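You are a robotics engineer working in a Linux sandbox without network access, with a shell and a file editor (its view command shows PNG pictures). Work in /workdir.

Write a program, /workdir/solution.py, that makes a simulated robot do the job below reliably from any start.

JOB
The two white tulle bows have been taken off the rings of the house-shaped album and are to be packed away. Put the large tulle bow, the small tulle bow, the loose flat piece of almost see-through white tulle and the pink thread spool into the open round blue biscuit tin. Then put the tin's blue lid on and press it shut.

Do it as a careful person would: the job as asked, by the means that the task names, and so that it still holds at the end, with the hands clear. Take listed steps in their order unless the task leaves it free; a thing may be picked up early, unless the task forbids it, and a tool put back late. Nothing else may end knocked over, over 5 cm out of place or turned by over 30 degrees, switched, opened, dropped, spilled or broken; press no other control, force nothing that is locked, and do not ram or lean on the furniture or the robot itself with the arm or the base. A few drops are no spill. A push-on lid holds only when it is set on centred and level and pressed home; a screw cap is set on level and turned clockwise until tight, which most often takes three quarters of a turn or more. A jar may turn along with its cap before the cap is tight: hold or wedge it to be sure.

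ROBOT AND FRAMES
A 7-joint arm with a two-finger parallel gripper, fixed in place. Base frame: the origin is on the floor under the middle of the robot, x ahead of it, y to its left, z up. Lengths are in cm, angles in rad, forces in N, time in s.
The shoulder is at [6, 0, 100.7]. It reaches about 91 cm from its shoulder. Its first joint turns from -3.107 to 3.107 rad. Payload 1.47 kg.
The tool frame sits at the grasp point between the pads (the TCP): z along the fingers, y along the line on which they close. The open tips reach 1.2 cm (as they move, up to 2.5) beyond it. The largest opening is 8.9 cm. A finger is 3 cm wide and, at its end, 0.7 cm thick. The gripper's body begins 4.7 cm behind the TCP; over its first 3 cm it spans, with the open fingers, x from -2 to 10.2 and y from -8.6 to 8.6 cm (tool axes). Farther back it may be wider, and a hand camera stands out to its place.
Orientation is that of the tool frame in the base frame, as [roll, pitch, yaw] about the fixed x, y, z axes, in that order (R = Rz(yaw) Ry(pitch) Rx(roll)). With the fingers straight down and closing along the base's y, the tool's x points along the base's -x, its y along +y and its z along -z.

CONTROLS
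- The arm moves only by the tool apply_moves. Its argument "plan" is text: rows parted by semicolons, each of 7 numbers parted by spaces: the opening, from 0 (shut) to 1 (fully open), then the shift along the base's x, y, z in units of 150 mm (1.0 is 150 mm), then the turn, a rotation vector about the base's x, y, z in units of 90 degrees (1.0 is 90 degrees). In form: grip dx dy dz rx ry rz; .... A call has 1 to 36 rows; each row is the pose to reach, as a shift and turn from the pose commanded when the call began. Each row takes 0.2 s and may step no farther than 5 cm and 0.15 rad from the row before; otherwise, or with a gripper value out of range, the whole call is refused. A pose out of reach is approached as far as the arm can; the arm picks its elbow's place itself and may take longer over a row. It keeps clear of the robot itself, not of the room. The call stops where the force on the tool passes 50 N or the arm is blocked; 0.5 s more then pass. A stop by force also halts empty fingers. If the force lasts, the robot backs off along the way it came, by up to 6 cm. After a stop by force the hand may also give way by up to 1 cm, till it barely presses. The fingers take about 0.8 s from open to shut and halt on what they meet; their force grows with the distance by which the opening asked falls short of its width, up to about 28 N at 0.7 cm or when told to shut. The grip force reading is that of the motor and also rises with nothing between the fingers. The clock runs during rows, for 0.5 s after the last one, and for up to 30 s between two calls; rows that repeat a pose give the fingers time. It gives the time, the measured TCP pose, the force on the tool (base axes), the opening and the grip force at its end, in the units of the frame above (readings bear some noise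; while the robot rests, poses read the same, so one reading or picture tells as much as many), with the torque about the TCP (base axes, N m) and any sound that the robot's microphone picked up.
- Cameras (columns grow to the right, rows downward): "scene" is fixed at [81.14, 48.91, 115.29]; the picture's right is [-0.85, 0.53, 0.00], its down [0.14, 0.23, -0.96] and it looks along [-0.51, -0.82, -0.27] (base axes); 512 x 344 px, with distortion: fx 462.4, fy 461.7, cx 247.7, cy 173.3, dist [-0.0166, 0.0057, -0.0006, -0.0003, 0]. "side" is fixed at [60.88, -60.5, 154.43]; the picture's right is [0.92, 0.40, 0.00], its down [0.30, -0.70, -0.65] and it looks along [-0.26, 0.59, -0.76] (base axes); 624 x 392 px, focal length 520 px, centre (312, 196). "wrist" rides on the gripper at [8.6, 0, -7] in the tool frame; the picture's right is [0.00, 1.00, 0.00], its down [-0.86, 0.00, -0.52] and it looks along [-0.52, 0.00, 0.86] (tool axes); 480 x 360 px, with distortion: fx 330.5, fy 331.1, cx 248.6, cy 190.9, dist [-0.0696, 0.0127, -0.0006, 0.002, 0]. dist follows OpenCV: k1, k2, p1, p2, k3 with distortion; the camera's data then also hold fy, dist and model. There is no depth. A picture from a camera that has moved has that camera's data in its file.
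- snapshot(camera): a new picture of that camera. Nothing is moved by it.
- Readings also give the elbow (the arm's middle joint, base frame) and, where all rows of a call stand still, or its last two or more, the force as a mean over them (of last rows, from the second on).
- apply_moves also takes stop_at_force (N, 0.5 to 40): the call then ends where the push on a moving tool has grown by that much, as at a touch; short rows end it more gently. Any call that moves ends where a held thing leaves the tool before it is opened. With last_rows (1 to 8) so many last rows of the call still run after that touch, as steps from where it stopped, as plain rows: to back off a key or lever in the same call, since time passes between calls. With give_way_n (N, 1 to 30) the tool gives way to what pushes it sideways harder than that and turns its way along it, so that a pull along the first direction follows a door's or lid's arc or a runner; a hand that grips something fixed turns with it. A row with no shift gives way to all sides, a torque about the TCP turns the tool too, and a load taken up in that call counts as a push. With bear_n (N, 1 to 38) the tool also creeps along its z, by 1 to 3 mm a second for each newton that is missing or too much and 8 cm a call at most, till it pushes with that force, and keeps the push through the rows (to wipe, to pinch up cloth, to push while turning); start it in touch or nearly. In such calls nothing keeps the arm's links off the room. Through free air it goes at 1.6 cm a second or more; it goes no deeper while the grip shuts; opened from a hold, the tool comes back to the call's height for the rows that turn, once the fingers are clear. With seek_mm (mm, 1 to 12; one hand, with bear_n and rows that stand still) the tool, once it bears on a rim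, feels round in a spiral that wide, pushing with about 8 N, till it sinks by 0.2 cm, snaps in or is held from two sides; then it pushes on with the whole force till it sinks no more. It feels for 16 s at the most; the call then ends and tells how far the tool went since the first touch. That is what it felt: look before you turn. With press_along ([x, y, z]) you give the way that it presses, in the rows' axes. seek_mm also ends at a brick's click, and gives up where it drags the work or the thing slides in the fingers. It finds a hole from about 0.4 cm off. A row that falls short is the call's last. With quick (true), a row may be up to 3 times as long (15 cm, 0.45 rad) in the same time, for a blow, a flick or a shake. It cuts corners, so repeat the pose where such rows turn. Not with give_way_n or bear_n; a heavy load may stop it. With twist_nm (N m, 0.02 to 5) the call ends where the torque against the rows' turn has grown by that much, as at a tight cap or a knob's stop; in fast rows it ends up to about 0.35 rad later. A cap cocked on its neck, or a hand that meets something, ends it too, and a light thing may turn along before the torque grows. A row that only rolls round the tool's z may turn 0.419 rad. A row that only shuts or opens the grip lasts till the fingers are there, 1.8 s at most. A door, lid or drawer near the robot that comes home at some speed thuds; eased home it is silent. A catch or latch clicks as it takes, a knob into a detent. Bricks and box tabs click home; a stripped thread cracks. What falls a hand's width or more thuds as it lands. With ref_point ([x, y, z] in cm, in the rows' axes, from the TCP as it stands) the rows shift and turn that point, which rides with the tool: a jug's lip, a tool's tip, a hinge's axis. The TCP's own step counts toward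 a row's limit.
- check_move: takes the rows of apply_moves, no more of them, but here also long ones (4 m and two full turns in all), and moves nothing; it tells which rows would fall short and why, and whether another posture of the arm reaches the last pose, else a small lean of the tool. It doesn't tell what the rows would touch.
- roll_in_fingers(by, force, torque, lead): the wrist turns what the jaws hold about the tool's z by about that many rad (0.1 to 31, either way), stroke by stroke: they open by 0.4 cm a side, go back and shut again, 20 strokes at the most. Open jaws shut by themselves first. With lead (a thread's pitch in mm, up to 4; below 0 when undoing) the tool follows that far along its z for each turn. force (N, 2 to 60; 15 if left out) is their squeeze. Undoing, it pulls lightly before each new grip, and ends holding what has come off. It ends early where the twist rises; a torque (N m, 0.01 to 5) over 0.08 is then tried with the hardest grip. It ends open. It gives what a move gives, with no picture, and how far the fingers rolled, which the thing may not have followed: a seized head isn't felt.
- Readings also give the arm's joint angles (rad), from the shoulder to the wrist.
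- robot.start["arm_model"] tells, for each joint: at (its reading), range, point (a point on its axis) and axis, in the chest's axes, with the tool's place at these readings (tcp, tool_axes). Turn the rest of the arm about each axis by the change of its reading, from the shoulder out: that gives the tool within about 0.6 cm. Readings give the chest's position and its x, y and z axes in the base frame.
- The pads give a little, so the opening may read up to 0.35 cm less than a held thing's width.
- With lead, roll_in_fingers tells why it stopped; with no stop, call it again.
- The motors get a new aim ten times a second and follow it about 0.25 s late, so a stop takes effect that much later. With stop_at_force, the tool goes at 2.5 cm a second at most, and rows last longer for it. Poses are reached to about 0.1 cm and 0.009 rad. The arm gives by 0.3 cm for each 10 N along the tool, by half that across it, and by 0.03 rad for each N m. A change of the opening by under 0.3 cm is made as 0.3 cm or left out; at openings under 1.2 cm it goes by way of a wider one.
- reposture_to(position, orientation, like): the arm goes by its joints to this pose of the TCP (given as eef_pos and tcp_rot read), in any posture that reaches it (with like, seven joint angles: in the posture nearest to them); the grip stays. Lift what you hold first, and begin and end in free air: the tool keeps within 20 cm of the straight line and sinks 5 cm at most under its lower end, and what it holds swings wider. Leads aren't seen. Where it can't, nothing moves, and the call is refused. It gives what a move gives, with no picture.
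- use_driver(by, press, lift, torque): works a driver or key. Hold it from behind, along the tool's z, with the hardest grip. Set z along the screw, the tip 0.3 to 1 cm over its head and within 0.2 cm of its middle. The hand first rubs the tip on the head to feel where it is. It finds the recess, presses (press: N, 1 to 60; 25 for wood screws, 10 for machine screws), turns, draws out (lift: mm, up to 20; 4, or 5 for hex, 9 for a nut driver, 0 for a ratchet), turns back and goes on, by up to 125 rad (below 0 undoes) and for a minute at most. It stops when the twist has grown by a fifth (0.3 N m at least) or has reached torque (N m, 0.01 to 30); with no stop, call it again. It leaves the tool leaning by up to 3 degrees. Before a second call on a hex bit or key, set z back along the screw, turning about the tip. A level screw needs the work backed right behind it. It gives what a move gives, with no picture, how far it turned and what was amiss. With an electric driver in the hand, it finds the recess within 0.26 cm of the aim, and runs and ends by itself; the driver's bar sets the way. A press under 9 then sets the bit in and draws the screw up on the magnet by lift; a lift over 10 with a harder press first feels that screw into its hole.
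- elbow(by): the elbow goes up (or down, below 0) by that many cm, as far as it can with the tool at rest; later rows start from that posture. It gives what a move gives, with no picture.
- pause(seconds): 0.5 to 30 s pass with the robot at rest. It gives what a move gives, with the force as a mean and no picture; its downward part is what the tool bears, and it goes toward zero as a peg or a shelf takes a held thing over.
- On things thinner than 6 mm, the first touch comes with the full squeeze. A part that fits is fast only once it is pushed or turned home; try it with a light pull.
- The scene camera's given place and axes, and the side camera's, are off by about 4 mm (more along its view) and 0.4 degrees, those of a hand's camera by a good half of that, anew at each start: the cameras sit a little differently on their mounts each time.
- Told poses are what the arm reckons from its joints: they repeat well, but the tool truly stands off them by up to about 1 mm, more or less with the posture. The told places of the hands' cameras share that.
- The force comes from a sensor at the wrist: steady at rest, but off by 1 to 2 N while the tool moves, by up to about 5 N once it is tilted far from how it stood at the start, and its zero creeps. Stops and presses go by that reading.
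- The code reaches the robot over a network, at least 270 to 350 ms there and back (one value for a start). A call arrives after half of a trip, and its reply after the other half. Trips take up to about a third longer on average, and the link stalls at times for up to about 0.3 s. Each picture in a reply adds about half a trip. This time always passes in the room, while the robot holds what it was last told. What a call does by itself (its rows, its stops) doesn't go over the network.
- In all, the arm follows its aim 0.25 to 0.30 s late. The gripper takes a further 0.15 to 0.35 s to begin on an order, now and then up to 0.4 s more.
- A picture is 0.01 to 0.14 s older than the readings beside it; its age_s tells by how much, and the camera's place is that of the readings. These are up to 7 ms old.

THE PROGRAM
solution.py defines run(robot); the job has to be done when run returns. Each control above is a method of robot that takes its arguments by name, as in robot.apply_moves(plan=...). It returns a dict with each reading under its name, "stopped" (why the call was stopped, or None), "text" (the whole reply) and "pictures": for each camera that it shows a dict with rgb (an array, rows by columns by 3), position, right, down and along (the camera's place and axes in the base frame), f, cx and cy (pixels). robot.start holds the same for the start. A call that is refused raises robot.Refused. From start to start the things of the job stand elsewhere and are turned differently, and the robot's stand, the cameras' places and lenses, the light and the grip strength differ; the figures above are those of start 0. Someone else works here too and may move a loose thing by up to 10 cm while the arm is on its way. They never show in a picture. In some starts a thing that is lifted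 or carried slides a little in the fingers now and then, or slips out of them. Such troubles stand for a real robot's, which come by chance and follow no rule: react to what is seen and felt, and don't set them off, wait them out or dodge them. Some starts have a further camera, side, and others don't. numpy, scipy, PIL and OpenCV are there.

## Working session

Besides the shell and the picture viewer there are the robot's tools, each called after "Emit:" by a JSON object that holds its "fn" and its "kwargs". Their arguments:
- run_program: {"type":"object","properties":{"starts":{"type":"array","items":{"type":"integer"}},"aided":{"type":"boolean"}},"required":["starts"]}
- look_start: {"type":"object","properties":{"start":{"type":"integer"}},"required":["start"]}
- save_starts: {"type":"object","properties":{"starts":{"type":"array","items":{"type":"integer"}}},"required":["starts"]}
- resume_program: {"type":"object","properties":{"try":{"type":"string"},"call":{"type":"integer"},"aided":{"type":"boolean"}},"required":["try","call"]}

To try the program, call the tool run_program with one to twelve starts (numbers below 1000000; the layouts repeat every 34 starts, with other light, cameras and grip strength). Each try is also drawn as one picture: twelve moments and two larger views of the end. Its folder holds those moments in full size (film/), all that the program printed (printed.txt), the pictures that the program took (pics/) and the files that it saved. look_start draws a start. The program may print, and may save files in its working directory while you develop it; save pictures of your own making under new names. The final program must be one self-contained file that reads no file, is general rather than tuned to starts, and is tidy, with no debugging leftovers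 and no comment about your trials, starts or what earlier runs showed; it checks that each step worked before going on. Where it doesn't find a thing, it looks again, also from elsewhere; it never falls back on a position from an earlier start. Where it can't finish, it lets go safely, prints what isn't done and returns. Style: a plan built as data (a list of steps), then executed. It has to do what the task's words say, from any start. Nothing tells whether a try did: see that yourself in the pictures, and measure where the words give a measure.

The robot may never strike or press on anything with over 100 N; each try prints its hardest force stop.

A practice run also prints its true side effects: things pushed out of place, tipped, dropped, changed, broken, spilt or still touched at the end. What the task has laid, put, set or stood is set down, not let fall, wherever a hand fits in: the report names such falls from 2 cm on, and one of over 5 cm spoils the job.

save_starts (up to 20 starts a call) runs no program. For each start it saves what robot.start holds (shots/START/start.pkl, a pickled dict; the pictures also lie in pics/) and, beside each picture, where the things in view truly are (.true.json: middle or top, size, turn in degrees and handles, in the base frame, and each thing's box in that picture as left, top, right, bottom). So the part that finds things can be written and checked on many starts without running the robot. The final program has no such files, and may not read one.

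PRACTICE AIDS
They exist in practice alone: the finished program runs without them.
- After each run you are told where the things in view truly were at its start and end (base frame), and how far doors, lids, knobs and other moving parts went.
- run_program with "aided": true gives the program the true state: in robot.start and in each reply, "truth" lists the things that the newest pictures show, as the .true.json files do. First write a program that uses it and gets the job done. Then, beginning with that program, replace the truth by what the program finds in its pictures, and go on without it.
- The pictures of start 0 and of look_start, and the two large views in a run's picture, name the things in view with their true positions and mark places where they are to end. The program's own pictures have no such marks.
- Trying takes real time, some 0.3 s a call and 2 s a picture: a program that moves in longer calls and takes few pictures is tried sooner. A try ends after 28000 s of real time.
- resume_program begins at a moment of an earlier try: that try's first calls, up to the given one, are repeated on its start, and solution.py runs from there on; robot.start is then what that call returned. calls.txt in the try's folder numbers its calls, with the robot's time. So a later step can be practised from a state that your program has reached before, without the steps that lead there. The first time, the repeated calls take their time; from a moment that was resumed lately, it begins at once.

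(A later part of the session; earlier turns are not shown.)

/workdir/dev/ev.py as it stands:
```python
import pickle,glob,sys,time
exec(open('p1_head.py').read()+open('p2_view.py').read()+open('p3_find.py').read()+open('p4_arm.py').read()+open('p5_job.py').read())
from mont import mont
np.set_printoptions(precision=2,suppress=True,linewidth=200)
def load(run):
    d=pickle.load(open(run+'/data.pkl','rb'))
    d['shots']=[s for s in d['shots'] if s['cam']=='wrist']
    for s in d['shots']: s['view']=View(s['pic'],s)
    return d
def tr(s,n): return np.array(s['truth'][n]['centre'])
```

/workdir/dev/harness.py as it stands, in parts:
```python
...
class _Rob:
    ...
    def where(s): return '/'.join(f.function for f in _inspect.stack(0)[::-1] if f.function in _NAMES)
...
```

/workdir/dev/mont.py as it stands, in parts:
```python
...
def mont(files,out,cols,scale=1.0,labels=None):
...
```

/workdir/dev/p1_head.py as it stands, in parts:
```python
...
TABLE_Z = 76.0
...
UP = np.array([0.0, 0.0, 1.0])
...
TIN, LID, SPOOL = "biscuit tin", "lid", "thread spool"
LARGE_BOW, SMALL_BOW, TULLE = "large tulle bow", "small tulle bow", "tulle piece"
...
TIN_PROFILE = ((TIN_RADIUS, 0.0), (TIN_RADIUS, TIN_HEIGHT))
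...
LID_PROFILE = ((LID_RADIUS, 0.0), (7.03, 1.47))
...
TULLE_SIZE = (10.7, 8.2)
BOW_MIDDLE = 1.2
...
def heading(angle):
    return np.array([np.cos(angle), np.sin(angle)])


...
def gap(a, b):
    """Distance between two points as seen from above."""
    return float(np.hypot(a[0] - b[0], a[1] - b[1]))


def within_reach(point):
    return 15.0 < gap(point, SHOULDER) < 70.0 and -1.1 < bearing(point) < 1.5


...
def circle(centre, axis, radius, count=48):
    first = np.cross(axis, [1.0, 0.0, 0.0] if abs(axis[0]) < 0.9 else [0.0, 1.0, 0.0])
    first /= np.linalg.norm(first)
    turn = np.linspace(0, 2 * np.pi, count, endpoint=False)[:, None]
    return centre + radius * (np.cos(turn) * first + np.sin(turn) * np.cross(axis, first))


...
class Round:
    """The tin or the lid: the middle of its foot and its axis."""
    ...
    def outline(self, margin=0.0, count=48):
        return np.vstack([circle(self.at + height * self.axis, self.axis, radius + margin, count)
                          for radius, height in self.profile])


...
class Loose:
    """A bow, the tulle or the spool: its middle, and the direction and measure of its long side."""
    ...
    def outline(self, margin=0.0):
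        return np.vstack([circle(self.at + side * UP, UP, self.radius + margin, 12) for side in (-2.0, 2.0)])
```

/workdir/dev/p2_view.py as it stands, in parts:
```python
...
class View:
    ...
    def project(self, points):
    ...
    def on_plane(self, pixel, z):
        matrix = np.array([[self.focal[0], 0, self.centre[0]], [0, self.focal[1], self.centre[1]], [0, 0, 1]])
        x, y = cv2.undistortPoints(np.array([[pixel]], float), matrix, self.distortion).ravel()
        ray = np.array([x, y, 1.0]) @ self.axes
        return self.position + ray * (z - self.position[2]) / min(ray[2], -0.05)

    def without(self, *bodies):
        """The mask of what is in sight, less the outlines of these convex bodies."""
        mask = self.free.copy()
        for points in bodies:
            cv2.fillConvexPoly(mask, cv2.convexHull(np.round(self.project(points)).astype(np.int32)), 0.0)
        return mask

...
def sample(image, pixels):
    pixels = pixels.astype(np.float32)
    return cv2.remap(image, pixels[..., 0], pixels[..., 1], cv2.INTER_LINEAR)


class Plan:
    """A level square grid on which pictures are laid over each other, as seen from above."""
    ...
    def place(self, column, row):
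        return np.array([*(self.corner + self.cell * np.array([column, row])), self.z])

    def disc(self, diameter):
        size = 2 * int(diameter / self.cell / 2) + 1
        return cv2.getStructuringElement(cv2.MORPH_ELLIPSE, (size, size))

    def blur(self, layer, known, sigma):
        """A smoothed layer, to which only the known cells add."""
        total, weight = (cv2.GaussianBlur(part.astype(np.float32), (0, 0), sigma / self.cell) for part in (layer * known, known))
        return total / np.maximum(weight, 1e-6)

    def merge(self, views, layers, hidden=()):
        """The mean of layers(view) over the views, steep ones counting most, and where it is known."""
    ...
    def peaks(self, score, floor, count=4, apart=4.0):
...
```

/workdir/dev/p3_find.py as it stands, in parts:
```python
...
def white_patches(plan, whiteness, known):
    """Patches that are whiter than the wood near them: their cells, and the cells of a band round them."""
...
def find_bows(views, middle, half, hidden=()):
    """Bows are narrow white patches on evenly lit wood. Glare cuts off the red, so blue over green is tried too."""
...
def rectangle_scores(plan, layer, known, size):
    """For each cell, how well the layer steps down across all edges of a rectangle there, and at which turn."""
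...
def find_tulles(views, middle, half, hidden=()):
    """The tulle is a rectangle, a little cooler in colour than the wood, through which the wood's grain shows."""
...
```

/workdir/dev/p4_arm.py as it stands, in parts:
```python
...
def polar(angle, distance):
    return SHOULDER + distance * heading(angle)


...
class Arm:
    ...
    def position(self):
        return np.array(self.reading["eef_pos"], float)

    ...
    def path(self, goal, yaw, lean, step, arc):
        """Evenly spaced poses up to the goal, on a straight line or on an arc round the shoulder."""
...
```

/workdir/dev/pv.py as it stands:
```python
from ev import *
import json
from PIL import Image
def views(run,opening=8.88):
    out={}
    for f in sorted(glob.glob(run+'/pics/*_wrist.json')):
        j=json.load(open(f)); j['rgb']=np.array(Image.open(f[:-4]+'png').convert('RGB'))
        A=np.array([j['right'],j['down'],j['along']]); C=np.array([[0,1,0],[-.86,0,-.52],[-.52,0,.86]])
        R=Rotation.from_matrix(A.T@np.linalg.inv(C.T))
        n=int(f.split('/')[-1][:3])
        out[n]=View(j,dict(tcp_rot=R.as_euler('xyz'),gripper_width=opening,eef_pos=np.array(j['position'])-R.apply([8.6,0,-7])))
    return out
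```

View /workdir/dev/m.png

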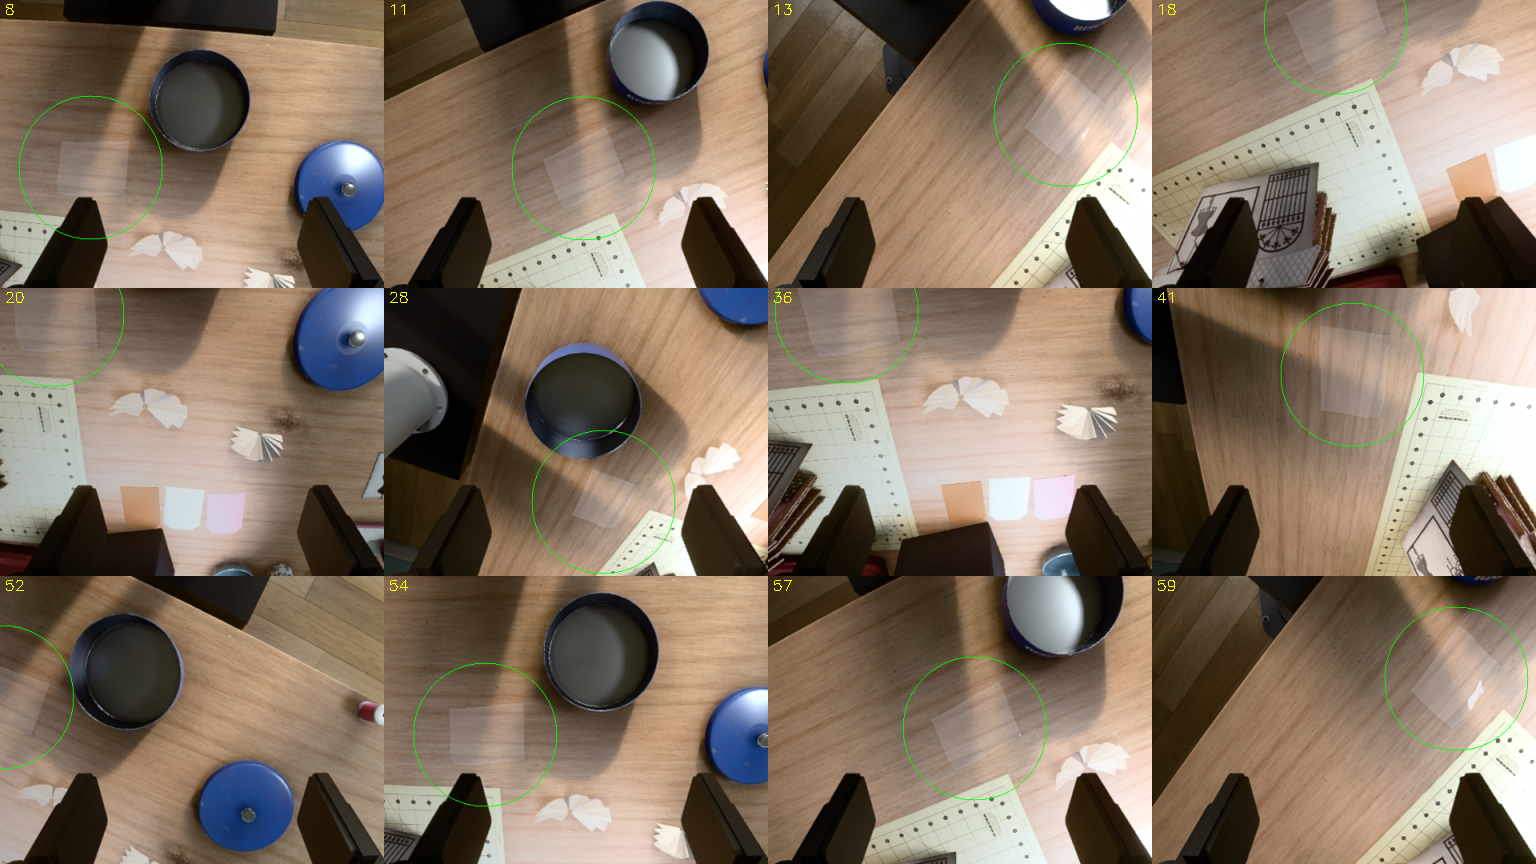

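```bash
cd /workdir/dev; cat > t13.py <<'E'
from pv import *
V=views('/workdir/runs/017_start119')
ns=list(V); print([(n,V[n].position[:2].round(0).tolist()) for n in ns[:42]])
p=np.array([40.4,-5.3,76.2]); T=Loose(p,np.radians(94.3),10.7)
hid=[Round(TIN_PROFILE,np.array([29.4,10.5,76])).outline(.3),Round(LID_PROFILE,np.array([40,33,76.])).outline(.3)]
ims=[]
for sw in (ns[1:11],[n for n in ns if 46<n<82][-13:]):
    vs=[V[n] for n in sw]; print(sw)
    t=time.time(); print([(x.at.round(1),round(x.angle,2)) for x in find_tulles(vs,polar(.3,25),68,hid)],time.time()-t)
    plan=Plan(p,22,76.2,.33); (cool,bright,red),known=plan.merge(vs,lambda v:[v.coolness,v.brightness,v.redness],hid); cool=cool-plan.blur(cool,known,4.0)
    sc,tu=rectangle_scores(plan,cool,known,TULLE_SIZE); c=sc.shape[0]//2
    print('rect',sc[c-2:c+3,c-2:c+3].max(),[ (plan.place(*k).round(1),sc[k[1],k[0]].round(3)) for k in plan.peaks(sc,.035,6)])
    offset=(plan.points-T.at)[...,:2]
    depth=np.minimum(*(e/2-np.abs(offset@heading(T.angle+u)) for e,u in zip(TULLE_SIZE,(0,np.pi/2))))
    near=known&(depth>-2); inside,around=near&(depth>1.2),near&(depth<-.5)
    grain=np.abs(plan.blur(bright,known,.2)-plan.blur(bright,known,.5)); marks=bright-plan.blur(bright,known,1.5)
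    print('least,most',np.percentile(cool[inside],[15,85])-np.median(cool[around]),'shade',np.percentile(marks[near],3),'red',np.percentile(red[inside],30),np.percentile(red[around],40),'grain',np.median(grain[inside])/np.median(grain[around]))
    ims+=[np.clip(cool*600+128,0,255).astype(np.uint8)*known,np.clip((bright-4)*150,0,255).astype(np.uint8)*known]
mont(ims,'m.png',4,2.5)
E
python t13.py
```

```text
[(0, [38.0, 25.0]), (4, [13.0, 30.0]), (6, [26.0, 23.0]), (8, [35.0, 11.0]), (11, [37.0, -4.0]), (13, [31.0, -18.0]), (15, [35.0, -20.0]), (18, [41.0, -3.0]), (20, [39.0, 13.0]), (23, [29.0, 27.0]), (25, [13.0, 35.0]), (28, [24.0, 22.0]), (31, [29.0, 27.0]), (33, [13.0, 32.0]), (36, [39.0, 9.0]), (38, [44.0, 21.0]), (41, [39.0, 5.0]), (47, [4.0, 27.0]), (49, [16.0, 26.0]), (52, [26.0, 19.0]), (54, [32.0, 9.0]), (57, [33.0, -3.0]), (59, [29.0, -15.0]), (61, [21.0, -23.0]), (64, [28.0, -34.0]), (67, [40.0, -22.0]), (69, [46.0, -5.0]), (71, [45.0, 12.0]), (74, [36.0, 28.0]), (77, [21.0, 38.0]), (79, [4.0, 40.0]), (86, [13.0, 30.0]), (88, [26.0, 23.0]), (90, [35.0, 11.0]), (93, [37.0, -4.0]), (95, [31.0, -18.0]), (97, [35.0, -20.0]), (100, [41.0, -4.0]), (102, [39.0, 13.0]), (104, [29.0, 27.0]), (107, [13.0, 35.0]), (109, [24.0, 22.0])]
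[4, 6, 8, 11, 13, 15, 18, 20, 23, 25]
[(array([40.3, -4.9, 76.2]), np.float64(1.57)), (array([42.3,  7.9, 76.2]), np.float64(2.23))] 2.560971736907959
rect 0.06357583403587341 [(array([26.6,  4.4, 76.2]), np.float64(0.081)), (array([40.5, -5.2, 76.2]), np.float64(0.064)), (array([18.4,  2.7, 76.2]), np.float64(0.053)), (array([42.2,  8.3, 76.2]), np.float64(0.051)), (array([23.7,  1.7, 76.2]), np.float64(0.041)), (array([47.4,  7.7, 76.2]), np.float64(0.037))]
least,most [0.02 0.09] shade -0.097127706 red 0.110544205 0.13902673 grain 0.7121072
[49, 52, 54, 57, 59, 61, 64, 67, 69, 71, 74, 77, 79]
[(array([ 5. , 80.2, 76.2]), np.float64(1.7)), (array([40.3, -5.3, 76.2]), np.float64(1.57))] 2.800027370452881
rect 0.06032026186585426 [(array([27. ,  4.4, 76.2]), np.float64(0.084)), (array([40.5, -5.2, 76.2]), np.float64(0.06)), (array([18.7,  2.4, 76.2]), np.float64(0.056)), (array([24.7,  1.1, 76.2]), np.float64(0.053)), (array([42.2,  9. , 76.2]), np.float64(0.045)), (array([47.4,  8. , 76.2]), np.float64(0.036))]
least,most [0.02 0.09] shade -0.095364764 red 0.107232474 0.13738988 grain 0.7665406
```

View /workdir/dev/m.png

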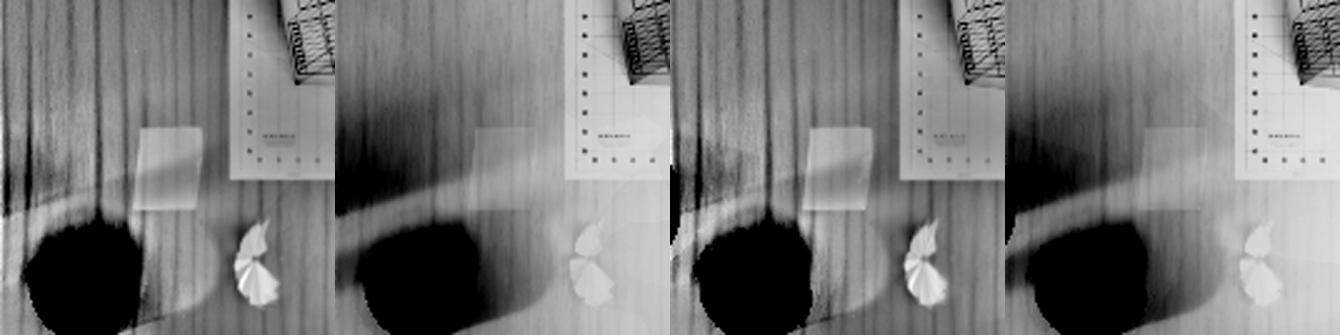

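```bash
cd /workdir/dev; cat > t14.py <<'E'
from pv import *
V=views('/workdir/runs/017_start119')
ns=list(V)
hid=[Round(TIN_PROFILE,np.array([29.4,10.5,76])).outline(.3),Round(LID_PROFILE,np.array([40,33,76.])).outline(.3)]
f=lambda b:[(x.at[:2].round(1).tolist(),round(float(x.length),1),round(float(x.score),2)) for x in b]
vs=[V[n] for n in ns[1:11]]
print('sweep',f(find_bows(vs,polar(.3,25),68,hid)))
for n,p in ((36,(51.4,7)),(38,(56,23.9)),(41,(40.4,-5))):
    print(n,'centre of picture',V[n].on_plane((250,185),77).round(1),f(find_bows([V[n]],np.array(p),10,hid)))
im=[V[n].rgb[...,::-1].astype(np.uint8) for n in (36,38,41)]
mont(im,'m.png',3,1.0,[36,38,41])
E
python t14.py
```

```text
sweep [([72.8, 45.4], 6.0, 8.53), ([51.5, 7.6], 10.5, 4.26), ([56.4, 23.7], 7.8, 3.84), ([-0.9, 29.8], 9.7, 3.43), ([40.6, -7.8], 8.9, 3.11)]
36 centre of picture [57.4  7.3 77. ] [([51.5, 7.6], 10.5, 4.37), ([41.2, -7.4], 7.2, 2.84), ([56.5, 22.6], 6.8, 1.95), ([44.2, 7.7], 10.5, 1.94)]
38 centre of picture [62.3 24.9 77. ] [([51.5, 9.2], 7.2, 5.35)]
41 centre of picture [ 41.4 -13.7  77. ] []
```

View /workdir/dev/m.png

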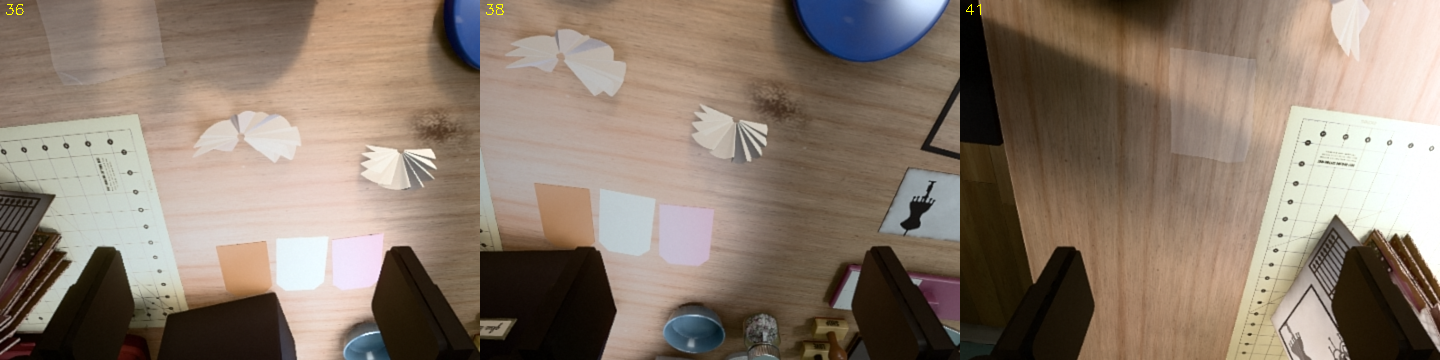

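```bash
cd /workdir/dev; cat > t15.py <<'E'
from pv import *
def dbg(views,middle,half,hidden,ims=None):
    plan = Plan(middle, half + 8, TABLE_Z + BOW_MIDDLE)
    (cool, bright, red), known = plan.merge(views, lambda view: [view.coolness, view.brightness, view.redness], hidden)
    for whiteness in (cv2.medianBlur(cool, 3), cv2.medianBlur(2.0 * (cool + red), 3)):
        wood = cv2.erode(np.where(known, plan.blur(whiteness, known, 0.3), np.float32(9)), plan.disc(7.5))
        wood = cv2.dilate(np.where(known, wood, np.float32(-9)), plan.disc(7.5))
        whitest = cv2.dilate(cv2.medianBlur(np.where(known, whiteness, np.float32(-9)), 5), plan.disc(5.0))
        mask = known & (whiteness - wood > np.maximum(0.015, 0.42 * (whitest - wood)))
        if ims is not None: ims+=[np.clip((whiteness+.6)*350,0,255).astype(np.uint8)*known,mask.astype(np.uint8)*255]
        for inside, around in white_patches(plan, whiteness, known):
            contrast = np.median(whiteness[inside]) - np.percentile(whiteness[around], 70)
            shade = min(np.percentile(bright[inside], 15), np.percentile(bright[around], 20)) - np.median(bright[around])
            cells = np.argwhere(inside)[:, ::-1].astype(float)
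            axes = np.linalg.eigh(np.cov(cells.T))[1]; spread = (cells - cells.mean(0)) @ axes
            print(plan.place(*cells.mean(0)).round(1),'contrast %.3f shade %.2f cool %.2f'%(contrast,shade,np.median(cool[inside])),np.ptp(spread, axis=0) * plan.cell,inside.sum()*.09)
    if ims is not None: ims.append(np.clip((bright-4)*150,0,255).astype(np.uint8)*known)
if __name__=='__main__':
    V=views('/workdir/runs/017_start119'); ims=[]
    hid=[Round(TIN_PROFILE,np.array([29.4,10.5,76])).outline(.3),Round(LID_PROFILE,np.array([40,33,76.])).outline(.3)]
    dbg([V[38]],np.array([56.4,23.7]),3.5,hid,ims); print()
    dbg([V[41]],np.array([40.6,-7.8]),3.5,hid,ims); print()
    V=views('/workdir/runs/015_start102')
    dbg([V[122]],np.array([67.1,-19.4]),3.5,[],ims)
    mont(ims,'m.png',5,3)
E
python t15.py; ls ../runs | tr '\n' ' '; cat t5.py t7.py | head -60
```

```text
[66.8 17.6 77.2] contrast 0.186 shade -0.03 cool 0.03 [ 2.42 11.47] 25.02
[66.8 17.7 77.2] contrast 0.164 shade -0.03 cool 0.03 [ 2.18 11.44] 24.93

[ 29.9 -14.8  77.2] contrast -0.029 shade -0.15 cool -0.41 [1.86 9.01] 16.74
[40.7 -7.7 77.2] contrast 0.084 shade -0.30 cool -0.20 [5.57 8.61] 40.41
[41.7 -1.5 77.2] contrast 0.037 shade -0.27 cool -0.23 [3.75 7.39] 17.189999999999998

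[ 62.9 -28.8  77.2] contrast 0.015 shade -0.01 cool -0.09 [ 4.56 15.18] 37.35
[ 73.7 -29.5  77.2] contrast 0.080 shade -0.02 cool 0.00 [4.21 9.9 ] 25.65
[ 67.9 -18.7  77.2] contrast 0.020 shade -0.18 cool -0.16 [4.72 6.67] 18.9
[ 73.7 -29.4  77.2] contrast 0.152 shade -0.02 cool 0.00 [4.54 9.9 ] 26.64
003_start1 004_start1 005_start1 005_start2 005_start3 006_start0 006_start10 006_start11 006_start15 006_start22 006_start26 006_start27 006_start29 006_start31 006_start4 006_start6 006_start9 007_start10 007_start13 007_start5 007_start6 008_start0 008_start22 008_start26 008_start33 008_start5 008_start8 009_start22 009_start26 009_start33 009_start5 010_start12 010_start14 010_start16 010_start17 010_start18 010_start19 010_start22 010_start7 011_start34 011_start35 011_start36 011_start37 011_start54 011_start55 011_start57 011_start58 011_start59 011_start62 011_start64 011_start66 012_start35 012_start54 012_start62 012_start64 013_start35 013_start54 013_start62 013_start64 014_start35 014_start54 014_start62 014_start64 015_start102 015_start103 015_start104 015_start105 015_start106 015_start107 015_start108 015_start109 015_start110 015_start111 015_start112 015_start113 016_start102 016_start136 016_start170 016_start204 017_start114 017_start115 017_start116 017_start117 017_start118 017_start119 017_start120 017_start121 017_start122 017_start123 017_start124 from ev import *
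from multiprocessing import Pool
def work(run):
    d=load(run); S=d['shots']; s=S[12]; T=S[15]['truth']
    hid=[Round(TIN_PROFILE,np.array([*tr(s,TIN)[:2],76.])).outline(.3),Round(LID_PROFILE,tr(s,LID)-1.7*UP).outline(.3),Loose(tr(s,SPOOL),0,4.3).outline(.3)]
    V=[x['view'] for x in S[:10]]; t0=time.process_time()
    R=[t for t in find_tulles(V,polar(.3,25),68,hid) if within_reach(t.at)]
    return run[8:],round(time.process_time()-t0,1),[(round(gap(t.at,tr(s,TULLE)),1),round(float(t.score),3)) for t in R]
if __name__=='__main__':
    with Pool(2) as p:
        for r in p.map(work,sorted(glob.glob('../runs/00[89]_*')+glob.glob('../runs/010_*')),1): print(*r)
from ev import *
B=pickle.load(open('bows.pkl','rb'))
def evalall(mod=None,verbose=False):
    res={LARGE_BOW:[],SMALL_BOW:[]}; bad=[]; fp=0
    for i,b in enumerate(B):
        v=View(b['s']['pic'],b['s'])
        if mod: mod(v)
        R=find_bows([v],b['at'],4,b['hid']); r=[x for x in R if gap(x.at,b['at'])<3.5]
        ok=bool(r) and gap(r[0].at,b['at'])<1.3 and ((r[0].length>8.8)==(b['name']==LARGE_BOW))
        res[b['name']].append((bool(r),ok,r[0].length if r else np.nan))
        if not ok: bad.append((i,b['run'],b['k'],b['name'][0],(round(gap(r[0].at,b['at']),1),round(float(r[0].length),1)) if r else None))
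    print({n[:5]:(len(x),int(np.sum(x,0)[0]),int(np.sum(x,0)[1]),np.nanpercentile(np.array(x)[:,2],[0,10,90,100]).round(1).tolist()) for n,x in res.items()})
    if verbose: print(bad)
    return bad
if __name__=='__main__':
    bad=evalall(verbose=True)
    ims=[]
    for i,*_ in bad[6:10]:
        b=B[i]; v=View(b['s']['pic'],b['s']); c=v.project(b['at']).astype(int); h=70 if b['s']['eef_pos'][2]>95 else 120
        crop=lambda a:cv2.resize(cv2.getRectSubPix(np.ascontiguousarray(a),(2*h,2*h),tuple(map(float,c))),(220,220))
        def g(a,sp):
            a=crop(cv2.GaussianBlur(a,(0,0),1)); return np.clip(128+(a-np.median(a))/sp*128,0,255).astype(np.uint8)
        L=np.log(v.rgb+4)
        ims+=[crop(v.rgb[...,::-1]).astype(np.uint8),g(v.coolness,.2),g(L[...,2]-L[...,1],.08),g(L[...,1]-L[...,0],.12),g(L[...,0],.15)]
    mont(ims,'m.png',5)
```

View /workdir/dev/m.png

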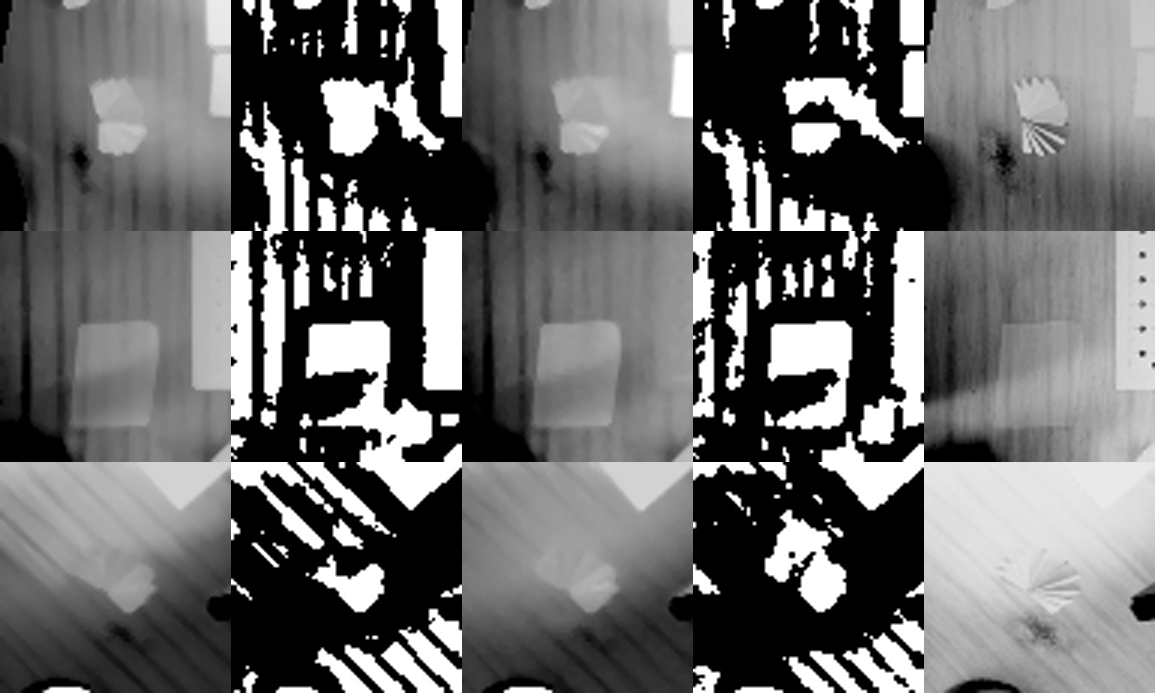

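```bash
cd /workdir/dev; cat > mk.py <<'E'
from pv import *
import os
def truth(layout):
    T={}
    for f in glob.glob(f'/workdir/shots/{layout}/pics/*.true.json'):
        for t in json.load(open(f))['things']:
            if 'centre' in t: T.setdefault(t['name'],np.array(t['centre']))
    return T
def early(run):
    """the pictures up to and with the first close look"""
    out={}
    V=views(run)
    for n,v in V.items():
        if n==0: continue
        out[n]=v
        if v.position[2]<100 or len(out)>=24: break
    return out
RUNS={}
for r in sorted(glob.glob('/workdir/runs/*')):
    k=int(r.split('/')[-1][:3]); s=int(r.split('start')[-1])
    if k>=8 and os.path.isdir(r+'/pics'): RUNS.setdefault(s,r)
def hid(T): return [Round(TIN_PROFILE,np.array([*T[TIN][:2],76.])).outline(.3),Round(LID_PROFILE,T[LID]-1.7*UP).outline(.3),Loose(T[SPOOL],0,4.3).outline(.3)]
E
cat > t16.py <<'E'
from mk import *
from multiprocessing import Pool
def fan_map(view,middle,half,hidden,cell=0.1,g0=0.15,r0=0.6,r1=2.8):
    plan=Plan(middle,half,TABLE_Z+BOW_MIDDLE,cell)
    (b,),known=plan.merge([view],lambda v:[v.brightness],hidden)
    known=cv2.erode(known.astype(np.uint8),plan.disc(0.8))
    b=cv2.GaussianBlur(b,(0,0),0.7)
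    g=(cv2.Sobel(b,cv2.CV_32F,1,0)+1j*cv2.Sobel(b,cv2.CV_32F,0,1))/8/cell*known
    z=g*g/(np.abs(g)**2+g0**2)
    st=np.arange(-int(r1/cell),int(r1/cell)+1)*cell; w=st[None]+1j*st[:,None]
    ring=(np.abs(w)>r0)&(np.abs(w)<r1); k=-np.exp(-2j*np.angle(w))*ring/ring.sum()
    F=lambda a,k:cv2.filter2D(a.astype(np.float32),-1,k.astype(np.float32),borderType=cv2.BORDER_CONSTANT)
    return plan,F(z.real,k.real)-F(z.imag,k.imag),b
def fan(view,at,hidden,**kw):
    plan,m,_=fan_map(view,at,6,hidden,**kw)
    return float(m[np.hypot(*(plan.points-at)[...,:2].transpose(2,0,1))<2.8].max())
KW=[dict(g0=.05),dict(g0=.1),dict(g0=.2),dict(g0=.1,r1=2.0),dict(g0=.1,r0=1.0,r1=3.5)]
def work(a):
    s,run=a; T=truth(s%34); H=hid(T); out=[]
    for n,v in early(run).items():
        c=v.on_plane((240,170),77)
        B=[b for b in find_bows([v],c,18,H) if within_reach(b.at)]
        for name in (LARGE_BOW,SMALL_BOW):
            px=v.project(circle(T[name],UP,4.5,12))
            if sample(v.without(*H),px[None]).min()>.9 and np.abs(v.project(T[name])-[248,170]).max()<130:
                f=[b for b in B if gap(b.at,T[name])<2.5]
                out.append((s,n,name[0],bool(f),v.position[2],T[name],[fan(v,T[name],H,**k) for k in KW]))
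        for b in B:
            if min(gap(b.at,T[LARGE_BOW]),gap(b.at,T[SMALL_BOW]))>4.5: out.append((s,n,'f',True,v.position[2],b.at,[fan(v,b.at,H,**k) for k in KW]))
    return out
if __name__=='__main__':
    with Pool(4) as p: R=sum(p.map(work,list(RUNS.items()),1),[])
    pickle.dump(R,open('fan.pkl','wb')); print(len(RUNS),'runs')
    for kind in 'lsf':
        X=[r for r in R if r[2]==kind]; print(kind,len(X),'found',sum(r[3] for r in X))
        print(np.percentile([r[6] for r in X],[0,2,10,50,90,98,100],axis=0).T.round(3).tolist())
E
nproc; time OMP_NUM_THREADS=1 python t16.py
```

```text
2multiprocessing.pool.RemoteTraceback: 
"""
Traceback (most recent call last):
  File "/workdir/dev/t16.py", line 19, in work
    s,run=a; T=truth(s%34); H=hid(T); out=[]
                              ~~~^^^
  File "/workdir/dev/mk.py", line 22, in hid
    def hid(T): return [Round(TIN_PROFILE,np.array([*T[TIN][:2],76.])).outline(.3),Round(LID_PROFILE,T[LID]-1.7*UP).outline(.3),Loose(T[SPOOL],0,4.3).outline(.3)]
                                                                                                     ~^^^^^
KeyError: 'lid'
"""

The above exception was the direct cause of the following exception:

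Traceback (most recent call last):
  File "/workdir/dev/t16.py", line 32, in <module>
    with Pool(4) as p: R=sum(p.map(work,list(RUNS.items()),1),[])
                             ~~~~~^^^^^^^^^^^^^^^^^^^^^^^^^^^
KeyError: 'lid'

real	0m23.177s
user	0m41.231s
sys	0m2.624s
```

```bash
cd /workdir/dev; sed -i 's/^    return T$/    T.setdefault(LID,T[LARGE_BOW]+[-11.4,26,.5]); return T/' mk.py; python - <<'E'
from mk import *
for l in range(34):
    T=truth(l); m=[n for n in (TIN,SPOOL,SMALL_BOW,TULLE) if n not in T]
    if m: print(l,m)
E
sed -i 's/Pool(4)/Pool(2)/' t16.py; time OMP_NUM_THREADS=1 python t16.py
```

```text
51 runs
l 141 found 133
[[0.111, 0.141, 0.17, 0.249, 0.281, 0.294, 0.301], [0.076, 0.102, 0.139, 0.213, 0.25, 0.268, 0.27], [0.044, 0.06, 0.096, 0.15, 0.195, 0.221, 0.231], [0.127, 0.151, 0.223, 0.288, 0.32, 0.336, 0.347], [0.06, 0.071, 0.094, 0.153, 0.195, 0.213, 0.239]]
s 94 found 91
[[0.187, 0.212, 0.256, 0.303, 0.342, 0.358, 0.369], [0.161, 0.178, 0.211, 0.264, 0.308, 0.32, 0.332], [0.128, 0.135, 0.153, 0.219, 0.259, 0.277, 0.28], [0.159, 0.185, 0.212, 0.258, 0.303, 0.315, 0.337], [0.173, 0.185, 0.225, 0.272, 0.308, 0.321, 0.331]]
f 204 found 204
[[0.04, 0.049, 0.062, 0.103, 0.158, 0.316, 0.358], [0.023, 0.037, 0.049, 0.08, 0.134, 0.273, 0.304], [0.01, 0.023, 0.029, 0.054, 0.124, 0.208, 0.237], [0.044, 0.057, 0.075, 0.11, 0.211, 0.293, 0.328], [0.012, 0.024, 0.042, 0.064, 0.119, 0.202, 0.216]]
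real	0m30.193s
user	0m54.683s
sys	0m2.917s
```

```bash
cd /workdir/dev; cat > t17.py <<'E'
from t16 import *
KW=[dict(g0=.05,r1=2.4),dict(g0=.03,r1=2.4),dict(g0=.05,r1=2.0,r0=.4),dict(g0=.05,r1=2.4,cell=.15)]
def work(a):
    s,run=a; T=truth(s%34); H=hid(T); out=[]
    for n,v in early(run).items():
        c=v.on_plane((240,170),77)
        for i,k in enumerate(KW):
            plan,m,b=fan_map(v,c,24,H,**k)
            for p in plan.peaks(m,.1,12,4.0):
                at=plan.place(*p)
                if not within_reach(at): continue
                d=[gap(at,T[x]) for x in (LARGE_BOW,SMALL_BOW)]
                kind='f' if min(d)>5.5 else 'ls'[np.argmin(d)]
                px=v.project(circle(at,UP,4.0,12)); clear=sample(v.without(*H),px[None]).min()>.9
                crop=cv2.resize(cv2.getRectSubPix(v.rgb[...,::-1].astype(np.uint8).copy(),(110,110),tuple(map(float,v.project(at)))),(110,110)) if i==0 else None
                out.append((i,s,n,kind,float(m[p[1],p[0]]),at,clear,(at-T[(LARGE_BOW,SMALL_BOW)[np.argmin(d)]])[:2],crop))
    return out
if __name__=='__main__':
    with Pool(2) as p: R=sum(p.map(work,list(RUNS.items()),1),[])
    pickle.dump(R,open('fan2.pkl','wb'))
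    for i in range(len(KW)):
        print(KW[i])
        for kind in 'lsf':
            X=[r[4] for r in R if r[0]==i and r[3]==kind and r[6]]; print('  ',kind,len(X),np.percentile(X,[0,2,10,50,90,98,100]).round(3),[int(np.sum(np.array(X)>t)) for t in (.15,.18,.2,.22)])
    F=sorted([r for r in R if r[0]==0 and r[3]=='f'],key=lambda r:-r[4])[:42]
    L=sorted([r for r in R if r[0]==0 and r[3]!='f' and r[6]],key=lambda r:r[4])[:14]
    mont([r[8] for r in F+L],'m.png',14,1.0,['%d %s%.2f'%(r[1],r[3],r[4]) for r in F+L])
E
time OMP_NUM_THREADS=1 python t17.py
```

```text
{'g0': 0.05, 'r1': 2.4}
   l 667 [0.12 0.14 0.15 0.21 0.31 0.34 0.36] [619, 480, 379, 272]
   s 310 [0.13 0.14 0.16 0.29 0.33 0.35 0.38] [298, 252, 233, 226]
   f 3695 [0.11 0.13 0.15 0.19 0.28 0.38 0.46] [3287, 2278, 1606, 1104]
{'g0': 0.03, 'r1': 2.4}
   l 671 [0.13 0.15 0.17 0.22 0.32 0.36 0.37] [657, 558, 460, 363]
   s 304 [0.14 0.16 0.18 0.31 0.35 0.37 0.4 ] [303, 267, 247, 231]
   f 3776 [0.12 0.14 0.16 0.2  0.29 0.39 0.48] [3562, 2650, 1858, 1277]
{'g0': 0.05, 'r1': 2.0, 'r0': 0.4}
   l 604 [0.15 0.16 0.18 0.23 0.33 0.36 0.41] [599, 528, 420, 341]
   s 342 [0.15 0.17 0.19 0.27 0.33 0.35 0.37] [342, 321, 287, 250]
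   f 3726 [0.13 0.15 0.17 0.22 0.3  0.37 0.47] [3674, 3053, 2401, 1766]
{'g0': 0.05, 'r1': 2.4, 'cell': 0.15}
   l 663 [0.14 0.16 0.18 0.23 0.32 0.34 0.36] [659, 597, 475, 380]
   s 311 [0.16 0.17 0.18 0.28 0.33 0.35 0.38] [311, 287, 256, 237]
   f 3630 [0.13 0.15 0.17 0.22 0.31 0.39 0.48] [3584, 3064, 2482, 1892]
real	2m9.157s
user	3m54.800s
sys	0m15.574s
```

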